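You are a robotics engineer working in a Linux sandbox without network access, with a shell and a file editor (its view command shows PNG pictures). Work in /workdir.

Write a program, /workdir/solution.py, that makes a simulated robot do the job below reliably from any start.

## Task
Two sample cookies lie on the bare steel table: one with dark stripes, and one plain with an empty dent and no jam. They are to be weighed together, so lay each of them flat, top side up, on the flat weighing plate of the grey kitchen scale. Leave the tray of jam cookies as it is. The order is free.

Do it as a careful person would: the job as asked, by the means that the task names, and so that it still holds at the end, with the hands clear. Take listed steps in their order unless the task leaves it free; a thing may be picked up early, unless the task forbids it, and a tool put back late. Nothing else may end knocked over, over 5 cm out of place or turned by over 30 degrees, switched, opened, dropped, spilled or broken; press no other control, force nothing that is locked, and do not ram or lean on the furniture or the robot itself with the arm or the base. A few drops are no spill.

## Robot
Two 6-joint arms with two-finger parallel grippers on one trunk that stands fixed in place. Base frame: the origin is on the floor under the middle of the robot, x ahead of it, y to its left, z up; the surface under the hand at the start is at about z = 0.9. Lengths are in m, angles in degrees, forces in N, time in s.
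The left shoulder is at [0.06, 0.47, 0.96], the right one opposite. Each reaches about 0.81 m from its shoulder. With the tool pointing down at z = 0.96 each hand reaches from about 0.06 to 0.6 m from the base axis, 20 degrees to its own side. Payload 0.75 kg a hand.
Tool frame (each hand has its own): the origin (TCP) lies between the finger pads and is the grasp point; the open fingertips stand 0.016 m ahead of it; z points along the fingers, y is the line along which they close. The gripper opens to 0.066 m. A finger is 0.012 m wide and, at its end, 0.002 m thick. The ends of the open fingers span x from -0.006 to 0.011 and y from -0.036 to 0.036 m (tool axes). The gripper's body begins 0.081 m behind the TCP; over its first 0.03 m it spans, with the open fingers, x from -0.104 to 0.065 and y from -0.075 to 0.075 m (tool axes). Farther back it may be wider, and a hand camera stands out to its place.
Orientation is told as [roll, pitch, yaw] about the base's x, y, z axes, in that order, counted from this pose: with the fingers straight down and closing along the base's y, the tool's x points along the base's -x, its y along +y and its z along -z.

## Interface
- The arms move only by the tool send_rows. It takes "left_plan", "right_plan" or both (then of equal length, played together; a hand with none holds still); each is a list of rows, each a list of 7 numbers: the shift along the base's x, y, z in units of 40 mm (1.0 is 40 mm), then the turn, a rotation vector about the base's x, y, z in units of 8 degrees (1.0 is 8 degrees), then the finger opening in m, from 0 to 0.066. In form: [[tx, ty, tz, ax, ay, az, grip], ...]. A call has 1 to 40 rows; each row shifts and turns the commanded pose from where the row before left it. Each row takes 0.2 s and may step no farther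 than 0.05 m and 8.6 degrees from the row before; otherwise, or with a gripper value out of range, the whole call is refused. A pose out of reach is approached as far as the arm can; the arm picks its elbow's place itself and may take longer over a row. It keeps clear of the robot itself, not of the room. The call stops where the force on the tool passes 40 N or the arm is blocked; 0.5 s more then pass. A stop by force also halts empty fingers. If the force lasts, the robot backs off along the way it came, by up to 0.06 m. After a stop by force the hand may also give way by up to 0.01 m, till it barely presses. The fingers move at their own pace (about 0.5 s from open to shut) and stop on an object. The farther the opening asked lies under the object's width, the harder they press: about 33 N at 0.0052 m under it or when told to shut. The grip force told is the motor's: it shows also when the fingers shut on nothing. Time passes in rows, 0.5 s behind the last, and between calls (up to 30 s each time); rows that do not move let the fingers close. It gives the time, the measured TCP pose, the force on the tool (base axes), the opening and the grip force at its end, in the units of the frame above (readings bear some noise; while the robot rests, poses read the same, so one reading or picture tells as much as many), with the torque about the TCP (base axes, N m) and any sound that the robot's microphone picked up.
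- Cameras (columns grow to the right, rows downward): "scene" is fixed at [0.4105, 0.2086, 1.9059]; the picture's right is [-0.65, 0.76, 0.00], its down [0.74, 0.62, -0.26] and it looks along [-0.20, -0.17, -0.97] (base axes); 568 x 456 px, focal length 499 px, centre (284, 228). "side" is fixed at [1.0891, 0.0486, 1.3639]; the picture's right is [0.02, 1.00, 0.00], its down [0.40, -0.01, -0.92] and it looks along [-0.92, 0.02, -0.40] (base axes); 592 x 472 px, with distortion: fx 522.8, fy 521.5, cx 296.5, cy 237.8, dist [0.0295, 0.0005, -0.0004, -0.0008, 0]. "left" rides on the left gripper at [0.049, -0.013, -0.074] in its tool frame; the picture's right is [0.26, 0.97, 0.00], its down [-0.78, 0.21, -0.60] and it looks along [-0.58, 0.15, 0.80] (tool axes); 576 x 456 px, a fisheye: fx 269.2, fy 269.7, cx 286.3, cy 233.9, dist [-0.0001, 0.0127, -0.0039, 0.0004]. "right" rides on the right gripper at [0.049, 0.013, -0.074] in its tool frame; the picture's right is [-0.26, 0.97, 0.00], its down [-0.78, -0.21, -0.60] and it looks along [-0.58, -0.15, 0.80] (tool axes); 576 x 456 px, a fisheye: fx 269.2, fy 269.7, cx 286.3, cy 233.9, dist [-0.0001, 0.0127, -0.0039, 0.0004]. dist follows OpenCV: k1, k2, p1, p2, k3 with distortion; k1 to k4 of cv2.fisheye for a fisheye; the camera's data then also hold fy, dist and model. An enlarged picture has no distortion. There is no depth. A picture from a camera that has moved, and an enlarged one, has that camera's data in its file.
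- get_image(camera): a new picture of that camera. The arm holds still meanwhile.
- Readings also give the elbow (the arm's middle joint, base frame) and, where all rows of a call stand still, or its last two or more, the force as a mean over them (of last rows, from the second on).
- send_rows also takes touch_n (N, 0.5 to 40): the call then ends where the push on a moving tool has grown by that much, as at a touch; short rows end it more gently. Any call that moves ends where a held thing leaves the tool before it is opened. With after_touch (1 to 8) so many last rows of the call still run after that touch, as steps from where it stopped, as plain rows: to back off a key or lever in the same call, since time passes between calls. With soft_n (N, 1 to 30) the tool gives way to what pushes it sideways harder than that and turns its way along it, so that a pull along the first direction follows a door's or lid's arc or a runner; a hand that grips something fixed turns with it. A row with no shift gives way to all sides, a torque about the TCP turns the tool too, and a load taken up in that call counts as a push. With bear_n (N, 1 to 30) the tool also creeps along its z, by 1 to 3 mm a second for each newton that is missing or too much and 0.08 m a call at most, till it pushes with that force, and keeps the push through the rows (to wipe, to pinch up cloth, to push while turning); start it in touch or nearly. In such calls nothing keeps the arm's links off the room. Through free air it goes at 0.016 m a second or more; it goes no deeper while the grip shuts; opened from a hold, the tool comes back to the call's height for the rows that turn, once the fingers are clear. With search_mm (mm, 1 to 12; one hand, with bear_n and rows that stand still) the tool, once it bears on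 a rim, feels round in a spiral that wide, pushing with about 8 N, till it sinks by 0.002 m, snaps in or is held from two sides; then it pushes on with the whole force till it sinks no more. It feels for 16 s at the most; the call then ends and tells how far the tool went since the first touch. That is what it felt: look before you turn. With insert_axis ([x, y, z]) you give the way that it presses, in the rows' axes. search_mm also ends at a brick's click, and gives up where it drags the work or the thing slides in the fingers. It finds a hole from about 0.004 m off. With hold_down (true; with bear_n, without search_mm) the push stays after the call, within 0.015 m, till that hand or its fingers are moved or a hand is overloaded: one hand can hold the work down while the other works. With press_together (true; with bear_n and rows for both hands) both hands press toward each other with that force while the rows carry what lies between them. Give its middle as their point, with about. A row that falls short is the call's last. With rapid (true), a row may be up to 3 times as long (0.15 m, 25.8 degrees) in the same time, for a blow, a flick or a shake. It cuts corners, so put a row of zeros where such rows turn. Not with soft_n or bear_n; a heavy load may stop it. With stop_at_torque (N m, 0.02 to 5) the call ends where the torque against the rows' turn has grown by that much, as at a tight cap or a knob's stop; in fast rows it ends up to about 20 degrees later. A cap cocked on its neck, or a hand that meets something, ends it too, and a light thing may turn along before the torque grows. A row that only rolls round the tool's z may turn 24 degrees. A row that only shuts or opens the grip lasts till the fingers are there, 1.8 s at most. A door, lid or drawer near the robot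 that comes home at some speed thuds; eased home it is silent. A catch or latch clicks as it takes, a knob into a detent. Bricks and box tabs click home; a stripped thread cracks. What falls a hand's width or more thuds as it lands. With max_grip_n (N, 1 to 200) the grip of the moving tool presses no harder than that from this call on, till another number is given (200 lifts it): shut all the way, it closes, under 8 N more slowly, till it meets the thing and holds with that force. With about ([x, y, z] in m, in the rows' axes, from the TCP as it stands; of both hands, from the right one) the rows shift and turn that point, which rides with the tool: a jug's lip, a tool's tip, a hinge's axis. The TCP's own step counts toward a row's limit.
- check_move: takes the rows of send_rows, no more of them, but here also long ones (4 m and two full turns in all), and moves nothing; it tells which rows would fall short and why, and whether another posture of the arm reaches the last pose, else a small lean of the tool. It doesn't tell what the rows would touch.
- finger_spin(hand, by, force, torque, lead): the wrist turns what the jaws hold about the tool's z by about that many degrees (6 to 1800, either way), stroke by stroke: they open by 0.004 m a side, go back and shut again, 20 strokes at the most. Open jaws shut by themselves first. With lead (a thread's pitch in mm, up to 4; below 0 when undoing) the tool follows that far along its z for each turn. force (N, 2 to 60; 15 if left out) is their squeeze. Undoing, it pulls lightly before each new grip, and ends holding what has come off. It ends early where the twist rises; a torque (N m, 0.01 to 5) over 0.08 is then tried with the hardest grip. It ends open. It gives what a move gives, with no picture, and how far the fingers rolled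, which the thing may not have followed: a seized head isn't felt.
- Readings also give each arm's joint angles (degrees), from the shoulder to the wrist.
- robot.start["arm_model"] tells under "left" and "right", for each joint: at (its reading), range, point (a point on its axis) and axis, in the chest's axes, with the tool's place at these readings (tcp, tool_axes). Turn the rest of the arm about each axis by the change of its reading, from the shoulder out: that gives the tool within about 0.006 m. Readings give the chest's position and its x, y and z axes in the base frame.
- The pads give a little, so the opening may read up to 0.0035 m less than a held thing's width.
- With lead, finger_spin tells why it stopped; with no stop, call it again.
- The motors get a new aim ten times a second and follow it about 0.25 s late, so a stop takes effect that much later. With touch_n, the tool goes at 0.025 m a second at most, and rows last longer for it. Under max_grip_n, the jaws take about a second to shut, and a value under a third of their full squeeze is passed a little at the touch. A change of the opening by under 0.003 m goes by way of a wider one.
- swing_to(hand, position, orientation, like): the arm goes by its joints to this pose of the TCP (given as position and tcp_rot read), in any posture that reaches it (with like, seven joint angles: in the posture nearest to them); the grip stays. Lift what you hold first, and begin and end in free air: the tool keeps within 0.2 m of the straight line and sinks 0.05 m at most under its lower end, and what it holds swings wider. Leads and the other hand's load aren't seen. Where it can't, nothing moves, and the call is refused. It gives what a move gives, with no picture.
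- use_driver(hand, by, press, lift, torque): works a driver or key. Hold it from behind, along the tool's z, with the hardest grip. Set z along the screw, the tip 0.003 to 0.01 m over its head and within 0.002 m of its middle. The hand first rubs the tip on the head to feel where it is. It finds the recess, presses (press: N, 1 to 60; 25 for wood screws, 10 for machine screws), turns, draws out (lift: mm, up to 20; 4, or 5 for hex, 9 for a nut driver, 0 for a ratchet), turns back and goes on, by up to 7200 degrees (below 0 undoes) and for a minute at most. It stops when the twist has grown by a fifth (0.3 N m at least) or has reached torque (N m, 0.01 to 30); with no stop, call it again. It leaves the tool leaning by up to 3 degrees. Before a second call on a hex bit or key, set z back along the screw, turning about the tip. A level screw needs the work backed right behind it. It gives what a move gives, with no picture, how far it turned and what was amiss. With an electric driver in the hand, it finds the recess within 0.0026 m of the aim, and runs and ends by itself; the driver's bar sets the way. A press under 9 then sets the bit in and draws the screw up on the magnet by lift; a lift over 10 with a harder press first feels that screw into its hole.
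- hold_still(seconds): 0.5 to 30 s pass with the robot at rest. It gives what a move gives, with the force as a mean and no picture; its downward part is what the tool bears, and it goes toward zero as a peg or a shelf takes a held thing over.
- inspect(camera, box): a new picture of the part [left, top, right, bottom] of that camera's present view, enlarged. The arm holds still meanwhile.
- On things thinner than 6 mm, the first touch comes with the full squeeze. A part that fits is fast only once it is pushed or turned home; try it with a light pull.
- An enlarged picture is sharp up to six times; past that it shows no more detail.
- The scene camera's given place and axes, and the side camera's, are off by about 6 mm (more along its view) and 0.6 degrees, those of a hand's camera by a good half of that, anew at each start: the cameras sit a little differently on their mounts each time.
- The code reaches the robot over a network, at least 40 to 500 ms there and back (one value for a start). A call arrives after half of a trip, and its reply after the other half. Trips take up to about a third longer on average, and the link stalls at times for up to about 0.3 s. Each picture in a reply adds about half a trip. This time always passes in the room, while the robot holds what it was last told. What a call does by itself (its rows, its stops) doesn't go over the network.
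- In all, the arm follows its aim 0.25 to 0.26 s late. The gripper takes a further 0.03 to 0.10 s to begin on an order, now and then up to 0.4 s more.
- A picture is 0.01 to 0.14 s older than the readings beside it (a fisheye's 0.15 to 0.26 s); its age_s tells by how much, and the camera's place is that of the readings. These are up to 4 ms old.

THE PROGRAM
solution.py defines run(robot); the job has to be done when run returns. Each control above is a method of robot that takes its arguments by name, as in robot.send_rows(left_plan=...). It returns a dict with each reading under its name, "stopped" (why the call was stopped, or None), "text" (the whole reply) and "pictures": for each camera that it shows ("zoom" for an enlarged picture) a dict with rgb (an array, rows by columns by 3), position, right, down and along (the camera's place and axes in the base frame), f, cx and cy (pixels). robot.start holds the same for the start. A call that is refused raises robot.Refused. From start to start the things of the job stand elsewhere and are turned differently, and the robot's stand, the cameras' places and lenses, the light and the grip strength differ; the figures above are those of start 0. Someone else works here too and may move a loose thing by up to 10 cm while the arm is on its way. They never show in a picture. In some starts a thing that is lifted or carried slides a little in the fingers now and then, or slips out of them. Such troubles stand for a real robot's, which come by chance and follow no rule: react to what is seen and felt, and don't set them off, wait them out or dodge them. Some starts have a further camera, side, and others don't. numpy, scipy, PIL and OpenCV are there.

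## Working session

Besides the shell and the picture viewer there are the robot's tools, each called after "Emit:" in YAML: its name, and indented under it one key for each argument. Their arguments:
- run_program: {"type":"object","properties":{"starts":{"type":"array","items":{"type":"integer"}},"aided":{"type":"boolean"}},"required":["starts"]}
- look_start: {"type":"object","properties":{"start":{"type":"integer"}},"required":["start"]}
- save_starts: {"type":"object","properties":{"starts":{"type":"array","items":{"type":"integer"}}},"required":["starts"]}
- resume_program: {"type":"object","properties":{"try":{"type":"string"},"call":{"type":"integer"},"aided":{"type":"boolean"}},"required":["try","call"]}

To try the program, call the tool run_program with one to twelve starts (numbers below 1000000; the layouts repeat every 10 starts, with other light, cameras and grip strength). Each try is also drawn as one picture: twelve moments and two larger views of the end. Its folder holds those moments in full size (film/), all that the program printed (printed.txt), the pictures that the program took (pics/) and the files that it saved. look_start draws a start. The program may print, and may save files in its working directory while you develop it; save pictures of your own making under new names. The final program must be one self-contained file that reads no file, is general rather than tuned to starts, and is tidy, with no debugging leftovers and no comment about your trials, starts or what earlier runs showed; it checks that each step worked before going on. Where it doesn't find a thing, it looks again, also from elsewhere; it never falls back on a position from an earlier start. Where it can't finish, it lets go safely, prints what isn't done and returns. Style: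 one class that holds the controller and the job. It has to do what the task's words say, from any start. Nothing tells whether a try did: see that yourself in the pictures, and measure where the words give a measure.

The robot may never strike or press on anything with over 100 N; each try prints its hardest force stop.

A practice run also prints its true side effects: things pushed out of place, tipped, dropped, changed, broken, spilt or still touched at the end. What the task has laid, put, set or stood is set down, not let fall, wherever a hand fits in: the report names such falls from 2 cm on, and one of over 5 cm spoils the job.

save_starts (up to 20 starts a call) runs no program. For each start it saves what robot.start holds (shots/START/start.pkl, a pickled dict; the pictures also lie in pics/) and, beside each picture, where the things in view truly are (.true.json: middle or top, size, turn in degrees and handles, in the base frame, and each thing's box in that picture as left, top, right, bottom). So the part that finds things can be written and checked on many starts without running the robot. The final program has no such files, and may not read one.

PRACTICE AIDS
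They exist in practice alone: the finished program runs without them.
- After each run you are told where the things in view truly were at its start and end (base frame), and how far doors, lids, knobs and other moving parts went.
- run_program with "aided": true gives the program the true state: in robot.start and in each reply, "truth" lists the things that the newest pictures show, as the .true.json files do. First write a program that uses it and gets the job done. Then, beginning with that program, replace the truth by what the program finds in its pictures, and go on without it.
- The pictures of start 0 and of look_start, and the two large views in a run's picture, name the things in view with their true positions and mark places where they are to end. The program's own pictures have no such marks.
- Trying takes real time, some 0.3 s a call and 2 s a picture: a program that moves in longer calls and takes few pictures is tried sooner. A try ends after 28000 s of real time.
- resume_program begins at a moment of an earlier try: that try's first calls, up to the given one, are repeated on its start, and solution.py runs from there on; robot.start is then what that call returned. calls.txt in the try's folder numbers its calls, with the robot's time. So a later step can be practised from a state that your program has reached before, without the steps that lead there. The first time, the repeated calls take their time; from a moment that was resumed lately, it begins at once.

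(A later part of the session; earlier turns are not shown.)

```bash
cd /workdir && wc dev/*.py && cat -n dev/main.py | sed -n 1,520p
```

```text
    41    137   2430 dev/base.py
    75    263   4999 dev/base2.py
    19     37    990 dev/e1.py
    37    118   2443 dev/e2.py
    22     71   1227 dev/e3.py
    50    155   3281 dev/e4.py
    64    177   4227 dev/e5.py
    68    184   4253 dev/e6.py
    38    116   2599 dev/e7.py
    42    140   3382 dev/e8.py
    25     59   1119 dev/e9.py
     7     20    307 dev/ed.py
    13     72    949 dev/expo.py
    20     46   1008 dev/geo.py
    76    276   4585 dev/harness.py
    21     72   1135 dev/list.py
   699   4116  37146 dev/main.py
   553   3095  28102 dev/main_v1.py
   619   3496  31980 dev/main_v2.py
   660   3805  34578 dev/main_v3.py
     9     37    620 dev/mont.py
    51    143   2681 dev/pnp.py
    20    148   1593 dev/res.py
    13     51    816 dev/show.py
    13     39    533 dev/st4.py
    19     74   1061 dev/st5.py
    11     49    914 dev/st6.py
     5     40    429 dev/st7.py
    27    108   1313 dev/t1.py
    20     59   1067 dev/t2.py
    23     97   1460 dev/t3.py
    28     98   1606 dev/t4.py
    35    126   2663 dev/t5.py
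    16     48   1030 dev/t6.py
    14     37    987 dev/t7.py
    10     19    476 dev/v1.py
  3463  17628 189989 total
     1	"""Lay the striped and the plain sample cookie on the plate of the kitchen scale.
     2	
     3	A cookie is a little wider than the open gripper, so it is held by its rim just behind its
     4	middle: the levelled fingertips glide over the table until the cookie sits between them,
     5	and then close. Hand positions are those of the point between the fingertips.
     6	"""
     7	from collections import namedtuple
     8	from itertools import permutations, product
     9	
    10	import cv2
    11	import numpy as np
    12	from scipy import ndimage
    13	from scipy.spatial.transform import Rotation
    14	
    15	HANDS = ("left", "right")
    16	KINDS = ("striped", "plain")
    17	CAMERA_AXES = ("right", "down", "along")
    18	
    19	TABLE_Z = 0.9
    20	TABLE_MIDDLE, TABLE_HALF = np.array([0.46, 0.0]), np.array([0.28, 0.66])
    21	COOKIE_RADIUS, COOKIE_HEIGHT, RIM_HEIGHT = 0.036, 0.020, 0.008
    22	
    23	# The scale in its own frame: origin at the plate's middle, x away from the display.
    24	SCALE_HEIGHT = 0.018
    25	PLATE_HALF = np.array([0.070, 0.073])
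    26	BODY_MIDDLE, BODY_HALF = np.array([-0.018, 0.0]), np.array([0.110, 0.085])
    27	DISPLAY_MIDDLE, DISPLAY_HALF = np.array([-0.104, 0.0]), np.array([0.012, 0.030])
    28	BUTTON_MIDDLE, BUTTON_RADIUS = np.array([-0.104, -0.055]), 0.009
    29	SLOT = np.array([0.027, 0.030])
    30	
    31	TOOL_DOWN = np.diag([-1.0, 1.0, -1.0])
    32	TIP = np.array([0.0025, 0.0, 0.016])
    33	FINGER_CORNER = np.array([0.007, 0.0335])
    34	LEANS = range(-8, 31, 2)
    35	ARM_LENGTH, HAND_LENGTH = 0.606, 0.216
    36	OPEN, SHUT = 0.066, 0.055
    37	GENTLE_N, FIRM_N = 5, 19
    38	GRIP_OFFSET = 0.014
    39	ROUNDS = 16
    40	
    41	Cookie = namedtuple("Cookie", "kind xy score")
    42	Scale = namedtuple("Scale", "xy yaw score")
    43	View = namedtuple("View", "rgb valid grid pitch")
    44	Approach = namedtuple("Approach", "hand heading lean travel opening")
    45	Grip = namedtuple("Grip", "hand lean roll table_z trail to_scene")
    46	
    47	
    48	class CookieWeigher:
    49	    """The controller for both arms, the vision and the job."""
    50	
    51	    def __init__(self, robot):
    52	        self.robot = robot
    53	        self.reading = robot.start
    54	        self.aim = {hand: self.pose(hand) for hand in HANDS}
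    55	        self.opening = dict.fromkeys(HANDS, OPEN)
    56	        self.shoulder = {hand: np.array(robot.start["arm_model"][hand]["point"][0][:2])
    57	                         for hand in HANDS}
    58	        self.mount_error = {hand: np.zeros(3) for hand in HANDS}
    59	        self.scale = None
    60	        self.cookies = {}
    61	        self.jam = []
    62	        self.out_of_scene = set()
    63	        self.failures = []
    64	
    65	    # ---------------------------------------------------------------- geometry
    66	
    67	    @staticmethod
    68	    def turn(degrees):
    69	        """The planar rotation; its columns point ahead and to the left."""
    70	        c, s = np.cos(np.radians(degrees)), np.sin(np.radians(degrees))
    71	        return np.array([[c, -s], [s, c]])
    72	
    73	    @staticmethod
    74	    def box_distance(points, middle, half, corner=0.0):
    75	        """Signed distance to a rectangle with rounded corners, negative inside."""
    76	        q = np.abs(points - middle) - half + corner
    77	        return np.linalg.norm(np.maximum(q, 0), axis=-1) + np.minimum(q.max(axis=-1), 0) - corner
    78	
    79	    @staticmethod
    80	    def disc_distance(points, middle, radius):
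    81	        return np.linalg.norm(points - middle, axis=-1) - radius
    82	
    83	    @staticmethod
    84	    def lattice(half, pitch):
    85	        """Points on a regular grid around zero; rows go along x, columns along y."""
    86	        nx, ny = np.ceil(np.broadcast_to(half, 2) / pitch).astype(int)
    87	        return np.dstack(np.mgrid[-nx:nx + 1, -ny:ny + 1]) * pitch
    88	
    89	    @staticmethod
    90	    def attitude(heading, lean, roll=0.0):
    91	        """Tool axes with the fingers leaning ahead by `lean` and rolled about the heading."""
    92	        return Rotation.from_euler("yxz", [-lean, roll, heading], degrees=True).as_matrix() @ TOOL_DOWN
    93	
    94	    def polar(self, hand, xy):
    95	        """Distance and bearing of a place from a hand's shoulder."""
    96	        dx, dy = (xy[..., :2] - self.shoulder[hand]).T
    97	        return np.hypot(dx, dy), np.degrees(np.arctan2(dy, dx))
    98	
    99	    def wrist_distance(self, hand, xy, axes):
   100	        return self.polar(hand, xy - HAND_LENGTH * axes[:2, 2])[0]
   101	
   102	    def spare_reach(self, hand, xy, heading, lean):
   103	        """How much farther than to a place the arm can stretch and still work well."""
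   104	        axes = self.attitude(heading, lean)
   105	        rise = TABLE_Z + 0.055 - HAND_LENGTH * axes[2, 2] - self.reading["chest position"][2]
   106	        return ARM_LENGTH - np.hypot(self.wrist_distance(hand, xy, axes) + 0.018, rise)
   107	
   108	    def lean_to_reach(self, hand, xy, heading):
   109	        """The least lean, which grips best, at which a hand reaches a place; else infinity."""
   110	        return next((lean for lean in LEANS if self.spare_reach(hand, xy, heading, lean) > 0), np.inf)
   111	
   112	    def in_scale_frame(self, xy):
   113	        return (xy - self.scale.xy) @ self.turn(self.scale.yaw)
   114	
   115	    def scale_distance(self, xy):
   116	        return self.box_distance(self.in_scale_frame(xy), BODY_MIDDLE, BODY_HALF)
   117	
   118	    def support_height(self, xy):
   119	        """Height above the table of what lies under a place."""
   120	        return SCALE_HEIGHT if self.scale_distance(xy) < -0.003 else 0.0
   121	
   122	    def leans_on_scale(self, cookie):
   123	        return not self.support_height(cookie.xy) and self.scale_distance(cookie.xy) < COOKIE_RADIUS - 0.003
   124	
   125	    def plate_margin(self, xy):
   126	        """How far the rim of a cookie at xy stays inside the weighing plate."""
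   127	        return -self.box_distance(self.in_scale_frame(xy), 0, PLATE_HALF) - COOKIE_RADIUS
   128	
   129	    def clearance(self, points, cookie):
   130	        """Distance from each point to whatever stands around a cookie."""
   131	        gaps = [self.disc_distance(points, other.xy, COOKIE_RADIUS)
   132	                for other in self.cookies.values() if other is not cookie]
   133	        gaps += [self.disc_distance(points, xy, 2 * COOKIE_RADIUS) for xy in self.jam]
   134	        gaps.append(self.disc_distance(self.in_scale_frame(points), BUTTON_MIDDLE, 2 * BUTTON_RADIUS))
   135	        if not self.support_height(cookie.xy):
   136	            gaps.append(self.scale_distance(points))
   137	        return np.min(gaps, axis=0)
   138	
   139	    # ------------------------------------------------------------------ vision
   140	
   141	    @staticmethod
   142	    def project(picture, xy, z):
   143	        """Pixels at which points at height z show in a picture."""
   144	        points = np.concatenate([xy, np.full_like(xy[..., :1], z)], axis=-1)
   145	        seen = (points - picture["position"]) @ np.array([picture[axis] for axis in CAMERA_AXES]).T
   146	        radius = np.linalg.norm(seen[..., :2], axis=-1) + 1e-12
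   147	        terms = picture.get("dist", ())
   148	        if picture.get("model") == "fisheye":
   149	            ideal = np.arctan2(radius, seen[..., 2])
   150	        else:
   151	            ideal, terms = radius / np.maximum(seen[..., 2], 1e-3), terms[:2]
   152	        bent = ideal * (1 + sum(k * ideal ** (2 * i + 2) for i, k in enumerate(terms)))
   153	        focal = [picture["f"], picture.get("fy", picture["f"])]
   154	        return seen[..., :2] * (bent / radius)[..., None] * focal + [picture["cx"], picture["cy"]]
   155	
   156	    @staticmethod
   157	    def swivel(picture, rotation, pivot):
   158	        """The same picture with its camera turned about a point."""
   159	        turned = {axis: rotation @ picture[axis] for axis in CAMERA_AXES}
   160	        return {**picture, **turned, "position": pivot + rotation @ (picture["position"] - pivot)}
   161	
   162	    def top_view(self, picture, middle, half, pitch, z):
   163	        """A picture redrawn as a map of the level plane at height z."""
   164	        grid = middle + self.lattice(half, pitch)
   165	        pixels = (self.project(picture, grid, z) - 0.5).clip(-9, 9999).astype(np.float32)
   166	        rows, columns = picture["rgb"].shape[:2]
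   167	        valid = np.all((pixels >= 0) & (pixels <= [columns - 1, rows - 1]), axis=-1)
   168	        rgb = cv2.remap(np.asarray(picture["rgb"], np.float32), pixels, None, cv2.INTER_LINEAR,
   169	                        borderMode=cv2.BORDER_REPLICATE)
   170	        return View(rgb, valid, grid, pitch)
   171	
   172	    @staticmethod
   173	    def edges(view, colour, blur, faint):
   174	        """Complex gradients of a mix of the log colours, of length 1 where well over `faint`."""
   175	        smooth = cv2.GaussianBlur(np.log(view.rgb + 15) @ colour, (0, 0), blur / view.pitch)
   176	        slope = np.dstack(np.gradient(smooth, view.pitch)) @ [1, 1j]
   177	        return slope * view.valid / np.hypot(np.abs(slope), faint)
   178	
   179	    @staticmethod
   180	    def outline_fit(view, edges, distance, width, either_way=False):
   181	        """For each place, how well the edges follow a shape given by its signed distance."""
   182	        band = np.exp(-0.5 * (distance / width) ** 2)
   183	        normals = np.dstack(np.gradient(distance, view.pitch)) @ [1, 1j]
   184	        if either_way:
   185	            edges, normals = edges ** 2, normals ** 2
   186	        kernel = normals * band / band.sum()
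   187	        return sum(cv2.filter2D(np.float32(part(edges)), -1, np.float32(part(kernel)),
   188	                                borderType=cv2.BORDER_CONSTANT) for part in (np.real, np.imag))
   189	
   190	    @staticmethod
   191	    def best_place(view, scores):
   192	        return view.grid.reshape(-1, 2)[scores.argmax()]
   193	
   194	    @staticmethod
   195	    def cookie_kind(view, xy):
   196	        """Tells the cookies apart by what is dark on top: nothing, a thick blob or thin lines."""
   197	        radius = np.linalg.norm(view.grid - xy, axis=-1)
   198	        if not view.valid[radius < 0.022].all():
   199	            return None
   200	        top, green = (radius < 0.028) & view.valid, view.rgb[..., 1]
   201	        dark = top & (green < 0.58 * np.percentile(green[top], 85))
   202	        if dark[top].mean() < 0.06:
   203	            return "plain"
   204	        if ndimage.distance_transform_edt(dark, view.pitch).max() > 0.0085:
   205	            return "jam"
   206	        spread = min(dark[radius < 0.012].mean(), dark[top & (radius > 0.02)].mean())
   207	        return "striped" if spread > 0.12 else None
   208	
   209	    def cookies_in(self, view, least):
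   210	        """All discs of a cookie's size that are yellower than their ground, the clearest first."""
   211	        rim = self.disc_distance(self.lattice(COOKIE_RADIUS + 0.006, view.pitch), 0, COOKIE_RADIUS)
   212	        yellow = self.outline_fit(view, self.edges(view, [0.5, 0.5, -1], 0.002, 12), -rim, 0.0015)
   213	        shade = self.outline_fit(view, self.edges(view, [0, 1, 0], 0.002, 12), rim, 0.0015, True)
   214	        # Glare bleaches the colour, and then the brightness has to help.
   215	        scores = np.maximum(yellow, np.minimum((yellow + shade) / 2, 2 * yellow))
   216	        peaks = (scores > least) & (scores == ndimage.maximum_filter(scores, int(0.06 / view.pitch)))
   217	        found = [Cookie(self.cookie_kind(view, xy), xy, score)
   218	                 for xy, score in zip(view.grid[peaks], scores[peaks])]
   219	        return sorted(found, key=lambda cookie: -cookie.score)
   220	
   221	    def find_cookie(self, picture, kind, near, z, least):
   222	        """The cookie of one kind close to where it is expected, or None."""
   223	        view = self.top_view(picture, near, 0.085, 0.001, z)
   224	        return next((cookie for cookie in self.cookies_in(view, least)
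   225	                     if cookie.kind == kind and np.linalg.norm(cookie.xy - near) < 0.045), None)
   226	
   227	    def match_scale(self, view, yaws):
   228	        """The best fit of the scale's outline, green display and dark button."""
   229	        shade = self.edges(view, [0, 1, 0], 0.7 * view.pitch, 8)
   230	        green = self.edges(view, [-0.5, 1, -0.5], 0.7 * view.pitch, 8)
   231	        fits = []
   232	        for yaw in yaws:
   233	            local = self.lattice(0.16, view.pitch) @ self.turn(yaw)
   234	            parts = ((shade, self.box_distance(local, BODY_MIDDLE, BODY_HALF, 0.02), True),
   235	                     (green, -self.box_distance(local, DISPLAY_MIDDLE, DISPLAY_HALF), False),
   236	                     (shade, self.disc_distance(local, BUTTON_MIDDLE, BUTTON_RADIUS), False))
   237	            scores = np.cbrt(np.prod([self.outline_fit(view, edges, distance, view.pitch, either_way).clip(0)
   238	                                      for edges, distance, either_way in parts], axis=0))
   239	            fits.append(Scale(self.best_place(view, scores), float(yaw), scores.max()))
   240	        return max(fits, key=lambda fit: fit.score)
   241	
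   242	    def find_scale(self, picture, yaws=range(-180, 180, 4)):
   243	        z = TABLE_Z + SCALE_HEIGHT
   244	        rough = self.match_scale(self.top_view(picture, TABLE_MIDDLE, TABLE_HALF, 0.003, z), yaws)
   245	        if rough.score < 0.4:
   246	            return None
   247	        return self.match_scale(self.top_view(picture, rough.xy, 0.165, 0.001, z),
< truncated lines 286-323 >
...picture, TABLE_MIDDLE, TABLE_HALF, 0.002, TABLE_Z + SCALE_HEIGHT)
   286	        found = [cookie for cookie in self.cookies_in(view, 0.5) if np.linalg.norm(cookie.xy - foot) < height]
   287	        self.jam += [cookie.xy for cookie in found if cookie.kind == "jam"]
   288	        for rough in found:
   289	            on_tray = any(np.linalg.norm(rough.xy - xy) < 0.06 for xy in self.jam)
   290	            if rough.kind in KINDS and rough.kind not in self.cookies and not on_tray:
   291	                z = TABLE_Z + RIM_HEIGHT + (self.support_height(rough.xy) if self.scale else 0)
   292	                self.cookies[rough.kind] = self.find_cookie(picture, rough.kind, rough.xy, z, 0.4) or rough
   293	
   294	    def all_found(self):
   295	        return self.scale is not None and len(self.cookies) == len(KINDS)
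   296	
   297	    def look_out(self, hand, inward):
   298	        """Searches the table with a hand's camera, the arm turned inward by an angle."""
   299	        heading = -inward * np.sign(self.shoulder[hand][1])
   300	        outlook = self.shoulder[hand] + 0.42 * self.turn(heading)[:, 0]
   301	        self.move(hand, [*outlook, TABLE_Z + 0.18], self.attitude(heading, 25))
   302	        self.take_in(self.picture(hand))
   303	
   304	    def survey(self):
   305	        """Finds the scale and the cookies afresh; what the scene camera misses, the hands look for."""
   306	        self.scale, self.cookies, self.jam = None, {}, []
   307	        for _ in range(2):
   308	            if not self.all_found():
   309	                self.take_in(self.picture("scene"))
   310	        self.out_of_scene = set(KINDS) - set(self.cookies)
   311	        for inward, hand in product((15, 50, -15), HANDS):
   312	            if not self.all_found():
   313	                self.attempt(hand, self.look_out, hand, inward)
   314	
   315	    # ------------------------------------------------------------------ motion
   316	
   317	    def pose(self, hand):
   318	        """Measured place of the fingertips and the tool's axes."""
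   319	        turned = Rotation.from_euler("xyz", self.reading[f"{hand}_tcp_rot"], degrees=True)
   320	        axes = turned.as_matrix() @ TOOL_DOWN
   321	        return self.reading[f"{hand}_position"] + axes @ TIP, axes
   322	
   323	    def tip(self, hand):
   324	        return self.pose(hand)[0]
   325	
   326	    def lag(self, hand):
   327	        """How far joint friction keeps the fingertips from their aim."""
   328	        return self.tip(hand) - self.aim[hand][0]
   329	
   330	    def row(self, hand, shift=(0, 0, 0), spin=(0, 0, 0)):
   331	        return np.r_[np.divide(shift, 0.04), np.divide(spin, 8), self.opening[hand]].tolist()
   332	
   333	    def send(self, hand, rows, **options):
   334	        self.reading = self.robot.send_rows(**{f"{hand}_plan": rows}, **options)
   335	        if self.reading["stopped"]:
   336	            self.aim[hand] = self.pose(hand)
   337	            raise RuntimeError(self.reading["stopped"])
   338	
   339	    def spin_to(self, hand, axes):
   340	        return Rotation.from_matrix(axes @ self.aim[hand][1].T).as_rotvec(degrees=True)
   341	
   342	    def move(self, hand, goal, axes=None, step=0.03):
   343	        """Aims the fingertips at a goal, going there on an arc around the shoulder."""
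   344	        start, start_axes = self.aim[hand]
   345	        goal, axes = np.array(goal, float), start_axes if axes is None else axes
   346	        spin = self.spin_to(hand, axes)
   347	        ends = np.array([[*self.polar(hand, point), point[2]] for point in (start, goal)])
   348	        length = np.linalg.norm((ends[1] - ends[0]) * [1, np.radians(ends[:, 0].max()), 1])
   349	        count = int(np.clip(np.ceil(max(length / step, np.linalg.norm(spin) / 7)), 1, 40))
   350	        path = []
   351	        for share in np.linspace(0, 1, count + 1):
   352	            distance, bearing, z = ends[0] + share * (ends[1] - ends[0])
   353	            xy = self.shoulder[hand] + distance * self.turn(bearing)[:, 0]
   354	            path.append([*xy, z] - Rotation.from_rotvec(share * spin, degrees=True).apply(start_axes @ TIP))
   355	        self.send(hand, [self.row(hand, shift, spin / count) for shift in np.diff(path, axis=0)])
   356	        self.aim[hand] = goal, axes
   357	        if np.linalg.norm(self.lag(hand)) > 0.04:
   358	            self.aim[hand] = self.pose(hand)
   359	            raise RuntimeError(f"the {hand} hand fell short of its goal")
   360	
   361	    def creep(self, hand, goal, step=0.005):
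   362	        """Goes on to a goal the way the hand came, aiming beyond it by the present lag."""
   363	        self.move(hand, goal - self.lag(hand), step=step)
   364	
   365	    def press(self, hand, force, axes):
   366	        """Turns the hand about its fingertips while they bear down lightly."""
   367	        tip, before = self.aim[hand]
   368	        rows = [self.row(hand, (before - axes) @ TIP, self.spin_to(hand, axes))] + [self.row(hand)] * 5
   369	        self.send(hand, rows, bear_n=force, insert_axis=[0, 0, -1])
   370	        self.aim[hand] = np.r_[tip[:2], self.tip(hand)[2] - 0.01], axes
   371	
   372	    def lift(self, hand, z):
   373	        """Raises the aim till the fingertips have followed to a height."""
   374	        for _ in range(5):
   375	            if self.tip(hand)[2] < z - 0.003:
   376	                self.move(hand, [*self.aim[hand][0][:2], z + 0.004 - self.lag(hand)[2]], step=0.01)
   377	
   378	    def lower(self, hand, xy, floor):
   379	        """Steps down over xy till the hand sinks no more, which is expected at `floor`."""
   380	        heights = [np.inf] * 3 + [self.tip(hand)[2]]
   381	        while heights[-1] > floor - 0.005 and self.lag(hand)[2] < 0.022:
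   382	            high = heights[-1] > floor + 0.004
   383	            if heights[-4 if high else -3] - heights[-1] < 0.0015 and self.reading[f"{hand}_ft_force"][2] > 10:
   384	                return
   385	            sideways = high * (0.6 * (xy - self.tip(hand)[:2])).clip(-0.003, 0.003)
   386	            self.move(hand, self.aim[hand][0] + [*sideways, -0.002])
   387	            heights.append(self.tip(hand)[2])
   388	
   389	    def back_off(self, hand, back, up):
   390	        """Moves the hand up and away from where its fingers lean."""
   391	        tip, axes = self.aim[hand]
   392	        self.move(hand, tip + back * np.cross([0, 0, 1], axes[:, 1]) + [0, 0, up], step=0.01)
   393	
   394	    def set_fingers(self, hand, opening, force=200):
   395	        self.opening[hand] = opening
   396	        self.send(hand, [self.row(hand)] * 3, max_grip_n=float(force))
   397	
   398	    def held_width(self, hand):
   399	        """The width of what the fingers press on, or zero."""
   400	        width = self.reading[f"{hand}_width"]
   401	        return width if width > SHUT - 0.002 and self.reading[f"{hand}_gripper_force"] > 2.5 else 0.0
   402	
   403	    def park(self, hand):
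   404	        """Lifts the empty hand and folds the arm over the robot's own deck."""
   405	        self.opening[hand] = OPEN
   406	        if self.tip(hand)[2] < TABLE_Z + 0.055:
   407	            self.back_off(hand, 0.012, 0.04)
   408	        distance, bearing = self.polar(hand, self.tip(hand))
   409	        if self.tip(hand)[2] < TABLE_Z + 0.09:
   410	            self.move(hand, [*(self.shoulder[hand] + (distance - 0.04) * self.turn(bearing)[:, 0]), TABLE_Z + 0.12])
   411	        heading = -70 * np.sign(self.shoulder[hand][1])
   412	        rest = self.shoulder[hand] + 0.27 * self.turn(heading)[:, 0]
   413	        self.move(hand, [*rest, TABLE_Z + 0.14], self.attitude(heading, 5))
   414	        if np.linalg.norm(self.lag(hand)) > 0.007:
   415	            self.aim[hand] = self.pose(hand)
   416	
   417	    # ------------------------------------------------------------------ taking
   418	
   419	    def free_travel(self, cookie, heading):
   420	        """How far past a cookie's middle the fingertips can glide without bumping or dropping it."""
   421	        ahead, left = self.turn(heading).T
   422	        along = np.arange(-0.08, 0.043, 0.002)
   423	        tips = cookie.xy + np.outer(along, ahead)
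   424	        pushed = cookie.xy + np.outer(np.maximum(along + GRIP_OFFSET, 0), ahead)
   425	        gaps = self.clearance(pushed, cookie)
   426	        blocked = gaps < min(gaps[0], COOKIE_RADIUS + 0.004) - 0.005
   427	        if self.support_height(cookie.xy):
   428	            blocked |= self.scale_distance(pushed) > max(self.scale_distance(cookie.xy) + 0.003, -0.022)
   429	        for side in (-0.036, 0.036):
   430	            blocked |= self.clearance(tips + side * left, cookie) < 0.007
   431	        return along[blocked.argmax() if blocked.any() else -1]
   432	
   433	    def choose_approach(self, cookie, slot):
   434	        """The hand and the heading that leave room and need little lean or swerve; or None."""
   435	        failed = [approach for xy, approach in self.failures if np.linalg.norm(xy - cookie.xy) < 0.01]
   436	        # A tilted cookie is narrower, and would jam in fully open fingers once it lies flat.
   437	        tilted = self.leans_on_scale(cookie)
   438	        choices = []
   439	        for hand, swerve in product(HANDS, range(-90, 91, 5)):
   440	            distance, bearing = self.polar(hand, cookie.xy)
   441	            heading = bearing + swerve
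   442	            ahead, left = self.turn(heading).T
   443	            lean = max(self.lean_to_reach(hand, cookie.xy + 0.004 * ahead, heading),
   444	                       self.lean_to_reach(hand, slot, self.polar(hand, slot)[1]) - 20)
   445	            travel = self.free_travel(cookie, heading)
   446	            if lean == np.inf or travel < -0.02:
   447	                continue
   448	            travel = min(travel, 0.01 + self.spare_reach(hand, cookie.xy, heading, lean))
   449	            askew = tilted * np.ptp(self.scale_distance(cookie.xy + np.outer([-0.015, 0.015], left)))
   450	            repeats = sum(each.hand == hand and abs(each.heading - heading) < 15 for each in failed)
   451	            cost = askew + 2e-4 * abs(swerve) + 7e-4 * lean + 0.05 * distance + 0.005 * repeats
   452	            choices.append((min(travel, 0) + min(travel, 0.02) / 3 - cost,
   453	                            Approach(hand, heading, lean, travel, OPEN - 0.003 * tilted)))
   454	        return max(choices)[1] if choices else None
   455	
   456	    def bare_spot(self, approach, cookie):
   457	        """Offset from a cookie to a place where both fingertips come down on bare table."""
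   458	        hand, heading, lean = approach[:3]
   459	        frame = self.turn(heading)
   460	        offsets = self.lattice(0.2, 0.01).reshape(-1, 2)
   461	        spots = cookie.xy + offsets @ frame.T
   462	        fingers = spots[:, None] + np.outer([-1, 1], FINGER_CORNER[1] * frame[:, 1])
   463	        gaps = np.min([self.clearance(fingers, cookie), self.scale_distance(fingers),
   464	                       self.disc_distance(fingers, cookie.xy, COOKIE_RADIUS)], axis=0)
   465	        # The table is only known to reach, and to be free, as far as the things that stand on it.
   466	        front = min(cookie.xy[0] - 0.02, self.scale.xy[0] - 0.11)
   467	        back = max(cookie.xy[0] + 0.02, self.scale.xy[0] + 0.07)
   468	        room = np.min([gaps - 0.022, fingers[..., 0] - front, back - fingers[..., 0]], axis=(0, 2))
   469	        room = np.minimum(room, self.spare_reach(hand, spots, heading, lean) - 0.01)
   470	        merit = 20 * np.minimum(room, 0) - np.linalg.norm(offsets - [-0.04, 0], axis=1)
   471	        return frame @ offsets[merit.argmax()]
   472	
   473	    def sight(self, hand, kind, near, z):
   474	        """Where the hand's own camera has a cookie whose rim is at height z."""
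   475	        wide = self.picture(hand)
   476	        found = (self.find_cookie(wide, kind, near, z, 0.5)
   477	                 or self.find_cookie(self.close_up(hand, wide, near, 0.06, z), kind, near, z, 0.25)
   478	                 or self.find_cookie(wide, kind, near, z, 0.25))
   479	        if not found:
   480	            raise RuntimeError(f"the {kind} cookie is not under the hand")
   481	        return found.xy
   482	
   483	    def level(self, approach, spot):
   484	        """Touches the table and rolls the hand till both fingertips bear: (roll, table height)."""
   485	        hand, heading, lean = approach[:3]
   486	        self.move(hand, [*spot, TABLE_Z + 0.065], step=0.02)
   487	        self.calibrate(hand, self.picture(hand))
   488	        self.move(hand, [*spot, TABLE_Z + 0.005], step=0.01)
   489	        roll = 0.0
   490	        for force, step in ((5, 0), (9, 4), (9, 2), (9, 1), (9, 0.5)):
   491	            self.press(hand, force, self.attitude(heading, lean, roll))
   492	            if abs(self.tip(hand)[2] - TABLE_Z) > 0.014:
   493	                raise RuntimeError("the table was not felt where it should be")
   494	            torque = self.reading[f"{hand}_ft_torque"][:2] @ self.turn(heading)[:, 0]
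   495	            roll += step * np.clip(torque / 0.35, -1, 1)
   496	        table_z = self.tip(hand)[2]
   497	        self.move(hand, [*spot, table_z + 0.065], self.attitude(heading, lean, roll), step=0.02)
   498	        return roll, table_z
   499	
   500	    def grasp(self, approach, place, floor):
   501	        """Glides just over the floor and grips the cookie; if it sits too far out, follows it."""
   502	        hand, heading, lean, travel, opening = approach
   503	        ahead = self.turn(heading)[:, 0]
   504	        # Leaning fingers meet the rim higher up, where it slopes and a hard squeeze pops it out.
   505	        skim = floor + np.interp(lean, [0, 12], [0.002, 0.0005])
   506	        squeeze = np.interp(lean, [4, 14], [FIRM_N, FIRM_N - 5])
   507	        sag = np.clip(-self.lag(hand)[2], -0.002, 0.01)
   508	        self.opening[hand] = opening
   509	        for along, height, step in ((-0.075, 0.045, 0.02), (-0.07, 0.008, 0.01), (-0.052, 0.005, 0.008)):
   510	            self.move(hand, [*(place + along * ahead), floor + height + sag], step=step)
   511	        for along, height in ((-0.048, 0.002), (-0.038, 0.001), (-0.027, 0)):
   512	            self.creep(hand, [*(place + along * ahead), skim + height])
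   513	        stops = np.unique(np.minimum([-0.002, 0.012, 0.026, 0.04], travel))
   514	        for along in stops:
   515	            self.opening[hand] = opening
   516	            self.creep(hand, [*(place + along * ahead), skim], step=0.0025)
   517	            self.set_fingers(hand, SHUT, GENTLE_N)
   518	            wanted = opening - 0.0035 if along < stops[-1] else SHUT
   519	            if self.held_width(hand) > wanted:
   520	                self.set_fingers(hand, SHUT - 0.004, squeeze)
```

```bash
cd /workdir && cat -n dev/main.py | sed -n 520,1100p
```

```text
   520	                self.set_fingers(hand, SHUT - 0.004, squeeze)
   521	                if self.held_width(hand) > wanted - 0.002:
   522	                    return
   523	            self.release(hand)
   524	        raise RuntimeError("the fingers closed without the cookie")
   525	
   526	    def take(self, approach, cookie):
   527	        """Levels the hand beside a cookie, sights it from close by and grips it."""
   528	        hand, heading, lean = approach[:3]
   529	        ahead, left = self.turn(heading).T
   530	        support = SCALE_HEIGHT / 3 if self.leans_on_scale(cookie) else self.support_height(cookie.xy)
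   531	        rim = support + RIM_HEIGHT
   532	        self.move(hand, [*(cookie.xy - 0.025 * ahead), TABLE_Z + 0.08], self.attitude(heading, lean))
   533	        place = self.sight(hand, cookie.kind, cookie.xy, TABLE_Z + rim)
   534	        roll, table_z = self.level(approach, place + self.bare_spot(approach, cookie))
   535	        self.move(hand, [*(place - 0.012 * ahead), table_z + rim + 0.032], step=0.02)
   536	        place = self.sight(hand, cookie.kind, place, table_z + rim)
   537	        place = place - np.radians(roll) * (self.tip(hand)[2] - table_z - rim) * left
   538	        self.grasp(approach, place, table_z + support)
   539	        lag = self.lag(hand)
   540	        trail = np.r_[lag[:2] @ self.turn(self.polar(hand, place)[1]), lag[2]]
   541	        to_scene = np.zeros(2) if cookie.kind in self.out_of_scene else cookie.xy - place
   542	        return Grip(hand, lean, roll, table_z, trail, to_scene)
   543	
   544	    # ------------------------------------------------------------------ laying
   545	
   546	    def ground_height(self, cookie, xy):
   547	        """Height of the highest thing under or close to a cookie that is carried at xy."""
   548	        heights = [self.support_height(other.xy) + COOKIE_HEIGHT for other in self.cookies.values()
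   549	                   if other is not cookie and np.linalg.norm(other.xy - xy) < 2 * COOKIE_RADIUS]
   550	        return max([SCALE_HEIGHT * (self.scale_distance(xy) < COOKIE_RADIUS + 0.02), *heights])
   551	
   552	    def carry(self, grip, cookie, goal, heading, lean):
   553	        """Takes the held cookie to a place in short legs, low over what it passes; gives the height."""
   554	        hand = grip.hand
   555	        start, start_axes = self.aim[hand][0][:2], self.aim[hand][1]
   556	        spin = self.spin_to(hand, self.attitude(heading, lean, grip.roll))
   557	        to_cookie = grip.to_scene + GRIP_OFFSET * self.turn(heading)[:, 0]
   558	        length = max(np.linalg.norm(goal - start), 0.04)
   559	        for share in [*np.arange(0.01, length - 0.01, 0.05) / length, 1]:
   560	            last, last_axes = self.aim[hand][0][:2], self.aim[hand][1]
   561	            xy = start + share * (goal - start)
   562	            axes = Rotation.from_rotvec(share * spin, degrees=True).as_matrix() @ start_axes
   563	            ground = max(self.ground_height(cookie, point + to_cookie) for point in np.linspace(last, xy, 5))
   564	            dip = (COOKIE_RADIUS - GRIP_OFFSET) * np.radians(share * (lean - grip.lean))
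   565	            z = grip.table_z + ground + dip + 0.012
   566	            self.lift(hand, z)
   567	            # Friction holds the hand lower while the arm folds than while it stretches.
   568	            folding = self.wrist_distance(hand, xy, axes) < self.wrist_distance(hand, last, last_axes)
   569	            self.move(hand, [*xy, z - grip.trail[2] + 0.017 * folding], axes, step=0.013)
   570	            if not self.held_width(hand):
   571	                raise RuntimeError("the cookie slipped out of the fingers")
   572	        return z
   573	
   574	    def release(self, hand):
   575	        """Opens the fingers; from a light grip that is nearly fully open, by way of a firmer one."""
   576	        self.set_fingers(hand, OPEN)
   577	        for force in (FIRM_N + 5, 200):
   578	            if self.held_width(hand):
   579	                self.set_fingers(hand, SHUT, force)
   580	                self.set_fingers(hand, OPEN)
   581	
   582	    def lay(self, grip, cookie, slot):
   583	        """Brings the held cookie to its place, sets it down and lets go."""
   584	        hand, heading = grip.hand, self.polar(grip.hand, slot)[1]
   585	        frame, lean = self.turn(heading), max(grip.lean, self.lean_to_reach(hand, slot, heading))
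   586	        if lean == np.inf:
   587	            raise RuntimeError("the scale is out of reach")
   588	        goal = slot - grip.to_scene - frame @ [GRIP_OFFSET, 0]
   589	        z = self.carry(grip, cookie, goal - frame @ [0.02, 0], heading, lean)
   590	        seen = self.find_scale(self.picture("scene"), self.scale.yaw + np.arange(-40, 41, 4))
   591	        if seen and np.linalg.norm(seen.xy - self.scale.xy) > 0.008:
   592	            slot = seen.xy + self.turn(seen.yaw) @ self.in_scale_frame(slot)
   593	            self.scale = seen
   594	            self.lay(grip, cookie, slot)
   595	            return
   596	        self.move(hand, [*(goal - frame @ grip.trail[:2]), z - grip.trail[2] - 0.004], step=0.005)
   597	        heel = FINGER_CORNER[0] * np.radians(abs(lean) - abs(grip.lean))
   598	        self.lower(hand, goal, grip.table_z + self.support_height(slot) + heel + 0.001)
   599	        self.release(hand)
   600	        self.back_off(hand, 0.009, 0.02)
   601	        self.back_off(hand, 0.006, 0.045)
   602	
   603	    def transfer(self, approach, cookie, slot):
   604	        self.lay(self.take(approach, cookie), cookie, slot)
   605	
   606	    # --------------------------------------------------------------------- job
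   607	
   608	    def unfinished(self):
   609	        """The kinds of cookie that are not seen lying on the plate, clear of the other."""
   610	        laid = [cookie for cookie in self.cookies.values() if self.scale and self.plate_margin(cookie.xy) > -0.002]
   611	        if len(laid) == 2 and np.linalg.norm(laid[0].xy - laid[1].xy) < 2 * COOKIE_RADIUS - 0.005:
   612	            laid = [max(laid, key=lambda cookie: cookie.xy[0])]
   613	        return [kind for kind in KINDS if kind not in [cookie.kind for cookie in laid]]
   614	
   615	    def options(self):
   616	        """The moves (cookie, place) that bring the job on, the best first."""
   617	        waiting = [self.cookies[kind] for kind in self.unfinished() if kind in self.cookies]
   618	        if not (waiting and self.scale):
   619	            return
   620	        for cookie in waiting:
   621	            # Only from within the scene camera's view can a cookie be laid exactly.
   622	            way, gap = self.scale.xy - cookie.xy, self.scale_distance(cookie.xy)
   623	            if cookie.kind in self.out_of_scene and gap > 0.14:
   624	                yield cookie, cookie.xy + way * (gap - 0.11) / np.linalg.norm(way)
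   625	        frame = self.turn(self.scale.yaw)
   626	        for laid in set(self.cookies) - set(self.unfinished()):
   627	            places = self.scale.xy + self.lattice(0.04, 0.001).reshape(-1, 2) @ frame.T
   628	            gaps = self.disc_distance(places, self.cookies[laid].xy, 2 * COOKIE_RADIUS)
   629	            room = np.minimum(self.plate_margin(places), gaps + 0.002)
   630	            if room.max() > 0.002:
   631	                yield waiting[0], places[room.argmax()]
   632	                return
   633	
   634	        def effort(choice):
   635	            """The two share a diagonal of the plate, and the second need not pass over the first."""
   636	            (first, *others), corner = choice
   637	            hands = [min(HANDS, key=lambda hand: self.polar(hand, each.xy)[0]) for each in (first, *others)]
   638	            reach, _ = self.polar(hands[0], self.scale.xy + corner)
   639	            later_reach, bearing = self.polar(hands[-1], self.scale.xy - corner)
   640	            crowding = sum(max(0.08 - np.linalg.norm(self.scale.xy + corner - each.xy), 0) for each in others)
   641	            return (max(reach, later_reach) - corner @ self.turn(bearing)[:, 0]
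   642	                    + 50 * crowding - 20 * self.support_height(first.xy))
   643	
   644	        corners = [frame @ (SLOT * signs) for signs in product((-1, 1), repeat=2)]
   645	        for (first, *_), corner in sorted(product(permutations(self.cookies.values()), corners), key=effort):
   646	            if np.linalg.norm(self.scale.xy + corner - first.xy) > 0.006:
   647	                yield first, self.scale.xy + corner
   648	
   649	    def advance(self):
   650	        """Tries the best move that a hand can make; false if none is left."""
   651	        for cookie, slot in self.options():
   652	            approach = self.choose_approach(cookie, slot)
   653	            if approach:
   654	                if not self.attempt(approach.hand, self.transfer, approach, cookie, slot):
   655	                    self.failures.append((cookie.xy, approach))
   656	                return True
   657	        return False
   658	
   659	    def attempt(self, hand, action, *details):
   660	        """Runs one action of a hand, which ends parked in any case; true if all went well."""
   661	        try:
   662	            action(*details)
   663	            return True
   664	        except (RuntimeError, self.robot.Refused) as trouble:
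   665	            print(f"The {hand} hand starts over: {trouble}")
   666	            return False
   667	        finally:
   668	            self.withdraw(hand)
   669	
   670	    def withdraw(self, hand):
   671	        """Sets down whatever the hand still holds, lets go and parks it."""
   672	        for _ in range(3):
   673	            try:
   674	                if self.held_width(hand):
   675	                    self.lower(hand, self.tip(hand)[:2], TABLE_Z - 0.005)
   676	                    self.release(hand)
   677	                self.park(hand)
   678	                return
   679	            except (RuntimeError, self.robot.Refused) as trouble:
   680	                print(f"Withdrawing the {hand} hand: {trouble}")
   681	
   682	    def run(self):
   683	        for hand in HANDS:
   684	            self.calibrate(hand, self.robot.start["pictures"][hand])
   685	        for hand in HANDS:
   686	            self.withdraw(hand)
   687	        self.survey()
   688	        for _ in range(ROUNDS):
   689	            if not self.advance():
   690	                break
   691	            self.survey()
   692	        for kind in self.unfinished():
   693	            print(f"Not done: the {kind} cookie is not seen lying on the weighing plate.")
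   694	        if not self.unfinished():
   695	            print("Both sample cookies lie on the weighing plate.")
   696	
   697	
   698	def run(robot):
   699	    CookieWeigher(robot).run()
```

```bash
cd /workdir && cat dev/harness.py; cat dev/e9.py; cat dev/res.py; cat dev/ed.py; cat dev/show.py
```

```text
import pickle, builtins, traceback
class Spy:
    def __init__(s,r): s.r=r; s.start=r.start; s.Refused=r.Refused; s.truth={}; s.log=[]; s.last=r.start; s.tag=''; s.up(r.start); s.n=0
    def up(s,o):
        t=o.get('truth') or []
        for x in (t['things'] if isinstance(t,dict) else t): s.truth[x['name']]=x
    def __getattr__(s,name):
        def call(**kw):
            o=getattr(s.r,name)(**kw); s.up(o); s.n+=1
            if 'left_position' in o: s.last=o
            for cam,p in (o.get('pictures') or {}).items():
                s.log.append(dict(tag=s.tag,n=s.n,cam=kw.get('camera'),zoom=cam=='zoom',pic=p,truth=dict(s.truth),mount=dict(s.owner.mount_error),read={k:v for k,v in s.last.items() if k not in('pictures','truth','text')}))
            return o
        return call
NAME={'plain':'plain test cookie','striped':'striped cookie'}
mm=lambda v:'('+','.join(f'{x*1e3:.1f}' for x in np.atleast_1d(v))+')'
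class Dev(CookieWeigher):
    def __init__(s,robot):
        s.mf=open('moves.txt','w'); s.rf=open('res.txt','w'); s.ev=[]; super().__init__(Spy(robot)); s.robot.owner=s
    def say(s,*a): print(*a,file=s.rf,flush=True); print('##',*a,file=s.mf,flush=True)
    def true(s,kind):
        t=s.robot.truth.get(NAME[kind]); return np.array(t['centre']) if t else np.full(3,np.nan)
    def pan(s):
        t=s.robot.truth.get('kitchen scale pan'); return np.array(t['top']) if t else np.full(3,np.nan)
    def line(s,h,tag):
        o=s.reading; F=s.turn(s.polar(h,s.tip(h))[1]); l=s.lag(h); f=np.array(o[h+'_ft_force'])
        print(s.robot.n,f"{o['time']:.1f}",h[0],tag,'tip',mm(s.tip(h)-[0,0,.9]),'lag',mm([*(l[:2]@F),l[2]]),'F',np.r_[f[:2]@F,f[2]].round(0),f'roll {np.degrees(s.pose(h)[1][2,1]):.1f} w',o[h+'_width'],o[h+'_gripper_force'],*o['text'].split('chest axes')[1].split('\n')[1:],file=s.mf,flush=True)
    def move(s,h,*a,**k):
        try: return super().move(h,*a,**k)
        finally: s.line(h,'mv')
    def press(s,h,*a,**k):
        try: return super().press(h,*a,**k)
        finally: s.line(h,'press')
    def set_fingers(s,h,*a,**k):
        try: return super().set_fingers(h,*a,**k)
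        finally: s.line(h,'grip'); s.ws.append(round(s.held_width(h)*1e3,1))
    ws=[]
    def survey(s,*a):
        s.robot.tag=('survey',); super().survey(*a); out=f'survey@{s.robot.n}'
        if s.scale:
            out+=f' scale {mm(s.scale.xy)} {s.scale.yaw} {s.scale.score:.2f}'
            for k,c in s.cookies.items():
                out+=f' | {k} {c.score:.2f} rel{mm(s.in_scale_frame(c.xy))}'
                if s.robot.truth: out+=f' true{mm(s.true(k)[:2]-s.pan()[:2])} t{s.robot.truth.get(NAME[k],{}).get("tilt")}'
        s.say(out)
    def sight(s,h,kind,near,z):
        s.robot.tag=('sight',h,kind,near,z); r=super().sight(h,kind,near,z); print('## sight',mm(r),file=s.mf); return r
    def level(s,a,spot):
        s.robot.tag=('level',); r=super().level(a,spot); s.lv=r; return r
    def grasp(s,a,place,floor):
        s.say(f' {a.hand} {s.c.kind} head {a.heading:.0f} swerve {a.heading-s.polar(a.hand,s.c.xy)[1]:.0f} lean {a.lean} travel {mm(a.travel)} roll {s.lv[0]:.1f} table {mm(s.lv[1]-.9)} place-true {mm((place-s.true(s.c.kind)[:2])@s.turn(a.heading))} mount {mm(s.mount_error[a.hand])}')
        s.ws=[]
        try: super().grasp(a,place,floor)
        finally: s.say(f'  grasp@{s.robot.n} z{mm(s.tip(a.hand)[2]-floor)} along{mm((s.tip(a.hand)[:2]-place)@s.turn(a.heading))} w',s.ws,s.reading[a.hand+'_gripper_force'])
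    def lift(s,h,z):
        s.dz.append(round((s.tip(h)[2]-s.z0)*1e3)); s.z0=z; super().lift(h,z)
    def carry(s,g,*a):
        s.dz=[]; s.z0=s.tip(g.hand)[2]
        try: return super().carry(g,*a)
        finally: s.say('  carry dz',s.dz[1:]+[round((s.tip(g.hand)[2]-s.z0)*1e3)])
    def tilt(s): return s.robot.truth.get(NAME[s.c.kind],{}).get('tilt')
    def lower(s,h,xy,lowest):
        n=s.robot.n; super().lower(h,xy,lowest); n=s.robot.n-n; s.robot.tag=('low',)
        if s.robot.truth: s.picture(h)
        s.say(f'  lower {n} steps, off {mm((s.tip(h)[:2]-xy)@s.turn(s.polar(h,xy)[1]))} z {mm(s.tip(h)[2]-lowest)} Fz',s.reading[h+'_ft_force'][2],'tilt',s.tilt(),'w',s.reading[h+'_width'])
    def transfer(s,a,c,slot):
        s.c=c; s.h=a.hand
        try: super().transfer(a,c,slot); s.say('  laid for',mm(s.in_scale_frame(slot)))
        except Exception as e: s.say('  FAIL call',s.robot.n,c.kind,str(e)[:70]); raise
def run(robot):
    d=Dev(robot)
    try: d.run()
    except Exception: d.say(traceback.format_exc()); raise
    finally: pickle.dump((d.robot.log,d.ev),open('log.pkl','wb'))

def run(robot):
    d=Dev(robot); rng=np.random.default_rng(int(abs(robot.start['left_position'][0])*1e6)+SEED)
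    try:
        d.run()
        for k in range(TESTS):
            if d.unfinished(): break
            kind=KINDS[k%2]; c=d.cookies[kind]; sg=np.sign(d.in_scale_frame(c.xy)[1]); d.c=c
            loc=np.array([rng.uniform(-0.09,0.06),sg*rng.uniform(0.065,0.122)]); tgt=d.scale.xy+d.turn(d.scale.yaw)@loc
            a=d.choose_approach(c,tgt); d.say('TEST',kind,mm(loc))
            if not a: continue
            def drop():
                g=d.take(a,c); hd=d.polar(a.hand,tgt)[1]
                d.carry(g,c,tgt-g.to_scene-0.012*d.turn(hd)[:,0],hd,max(a.lean,d.lean_to_reach(a.hand,tgt,hd))); d.release(a.hand)
            d.attempt(a.hand,drop); d.survey()
            for _ in range(8):
                if not d.advance(): break
                d.survey()
            d.say('RESULT',d.unfinished())
    except Exception: d.say(traceback.format_exc()); raise
    finally: pickle.dump((d.robot.log,d.ev),open('log.pkl','wb'))
_p=print
def print(*a,**k):
    if 'file' in k: _p(*a,**k)
TESTS=4; SEED=1
import sys,re,glob
for pat in sys.argv[1:]:
  for r in sorted(glob.glob('runs/'+pat)):
    out=f'== {r[5:]}'; sc0=None
    for l in open(r+'/res.txt'):
        l=l.rstrip().replace('striped','S').replace('plain','P')
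        if l.startswith('survey'):
            m=re.search(r'scale \((.*?),(.*?)\)',l); sc=(float(m[1]),float(m[2])) if m else (0,0); sc0=sc0 or sc
            out+=' => '+' '.join(f"{k}({','.join(str(round(float(v))) for v in (t or q).split(','))})"+(f't{a}' if a not in('','0') else '') for k,q,t,a in sorted(re.findall(r'(\w) [\d.]+ rel\((.*?)\)(?: true\((.*?)\) t(\w+))?',l)))
            if max(abs(sc[0]-sc0[0]),abs(sc[1]-sc0[1]))>2.5: out+=f' SCALE MOVED {sc[0]-sc0[0]:.0f},{sc[1]-sc0[1]:.0f}'
            sc0=sc; out+='\n'
        elif m:=re.match(r' (\w)\w+ (\w) head \S+ swerve (\S+) lean (\S+) travel \((.*?)\)',l): out+=f' {m[1]}{m[2]} sw{m[3]} L{m[4]} tr{float(m[5]):.0f}'
        elif m:=re.match(r'  grasp@(\d+) z\((.*?)\).* w (\[.*\])',l): out+=f" @{m[1]} z{m[2]} {m[3].replace(' ','').replace(',0.0',',0')}"
        elif m:=re.match(r'  carry dz (.*)',l): v=eval(m[1]); out+=f' dz{min(v)}..{max(v)}'
        elif m:=re.match(r'  lower .* z \((.*?)\) Fz (\S+) tilt (\S+) w (\S+)',l): out+=f' low{m[1]} F{float(m[2]):.0f} t{m[3]} w{float(m[4])*1e3:.1f}'
        elif m:=re.match(r'  laid for \((.*?),(.*?)\)',l): out+=f' for({float(m[1]):.0f},{float(m[2]):.0f})'
        elif 'FAIL' in l: out+=' SLIP' if ('held thing' in l or 'slipped' in l) else ' '+l.strip()[:60]
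        elif l.startswith('RESULT []'): pass
        else: out+=l+' '
    print(out.rstrip())
class Ed:
    def __init__(s,p): s.p=p; s.s=open(p).read()
    def swap(s,a,b,new):
        i=s.s.index(a); j=s.s.index(b,i); s.s=s.s[:i]+new+s.s[j:]
    def rep(s,a,b):
        assert s.s.count(a)==1,(s.s.count(a),a); s.s=s.s.replace(a,b)
    def save(s): open(s.p,'w').write(s.s); compile(s.s,s.p,'exec')
import pickle,sys,cv2,numpy as np
# usage: show.py out cols width run:idx ...
out,cols,w=sys.argv[1],int(sys.argv[2]),int(sys.argv[3]); C={}; ims=[]
for a in sys.argv[4:]:
    r,ii=a.split(':')
    if r not in C:
        L=pickle.load(open(f'runs/{r}/log.pkl','rb')); C[r]=L[0] if isinstance(L,tuple) else L
    for i in ii.split(','):
        im=C[r][int(i)]['pic']['rgb'][...,::-1]; h=int(w*0.79); k=min(w/im.shape[1],h/im.shape[0]); im=cv2.resize(im,(int(im.shape[1]*k),int(im.shape[0]*k)),interpolation=cv2.INTER_AREA)
        c=np.zeros((h,w,3),np.uint8); c[:im.shape[0],:im.shape[1]]=im
        cv2.putText(c,r.replace('_start','/')+':'+i,(3,14),0,0.45,(0,0,255),1); ims.append(c)
while len(ims)%cols: ims.append(ims[0]*0)
cv2.imwrite(out,np.vstack([np.hstack(ims[i:i+cols]) for i in range(0,len(ims),cols)]))
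```

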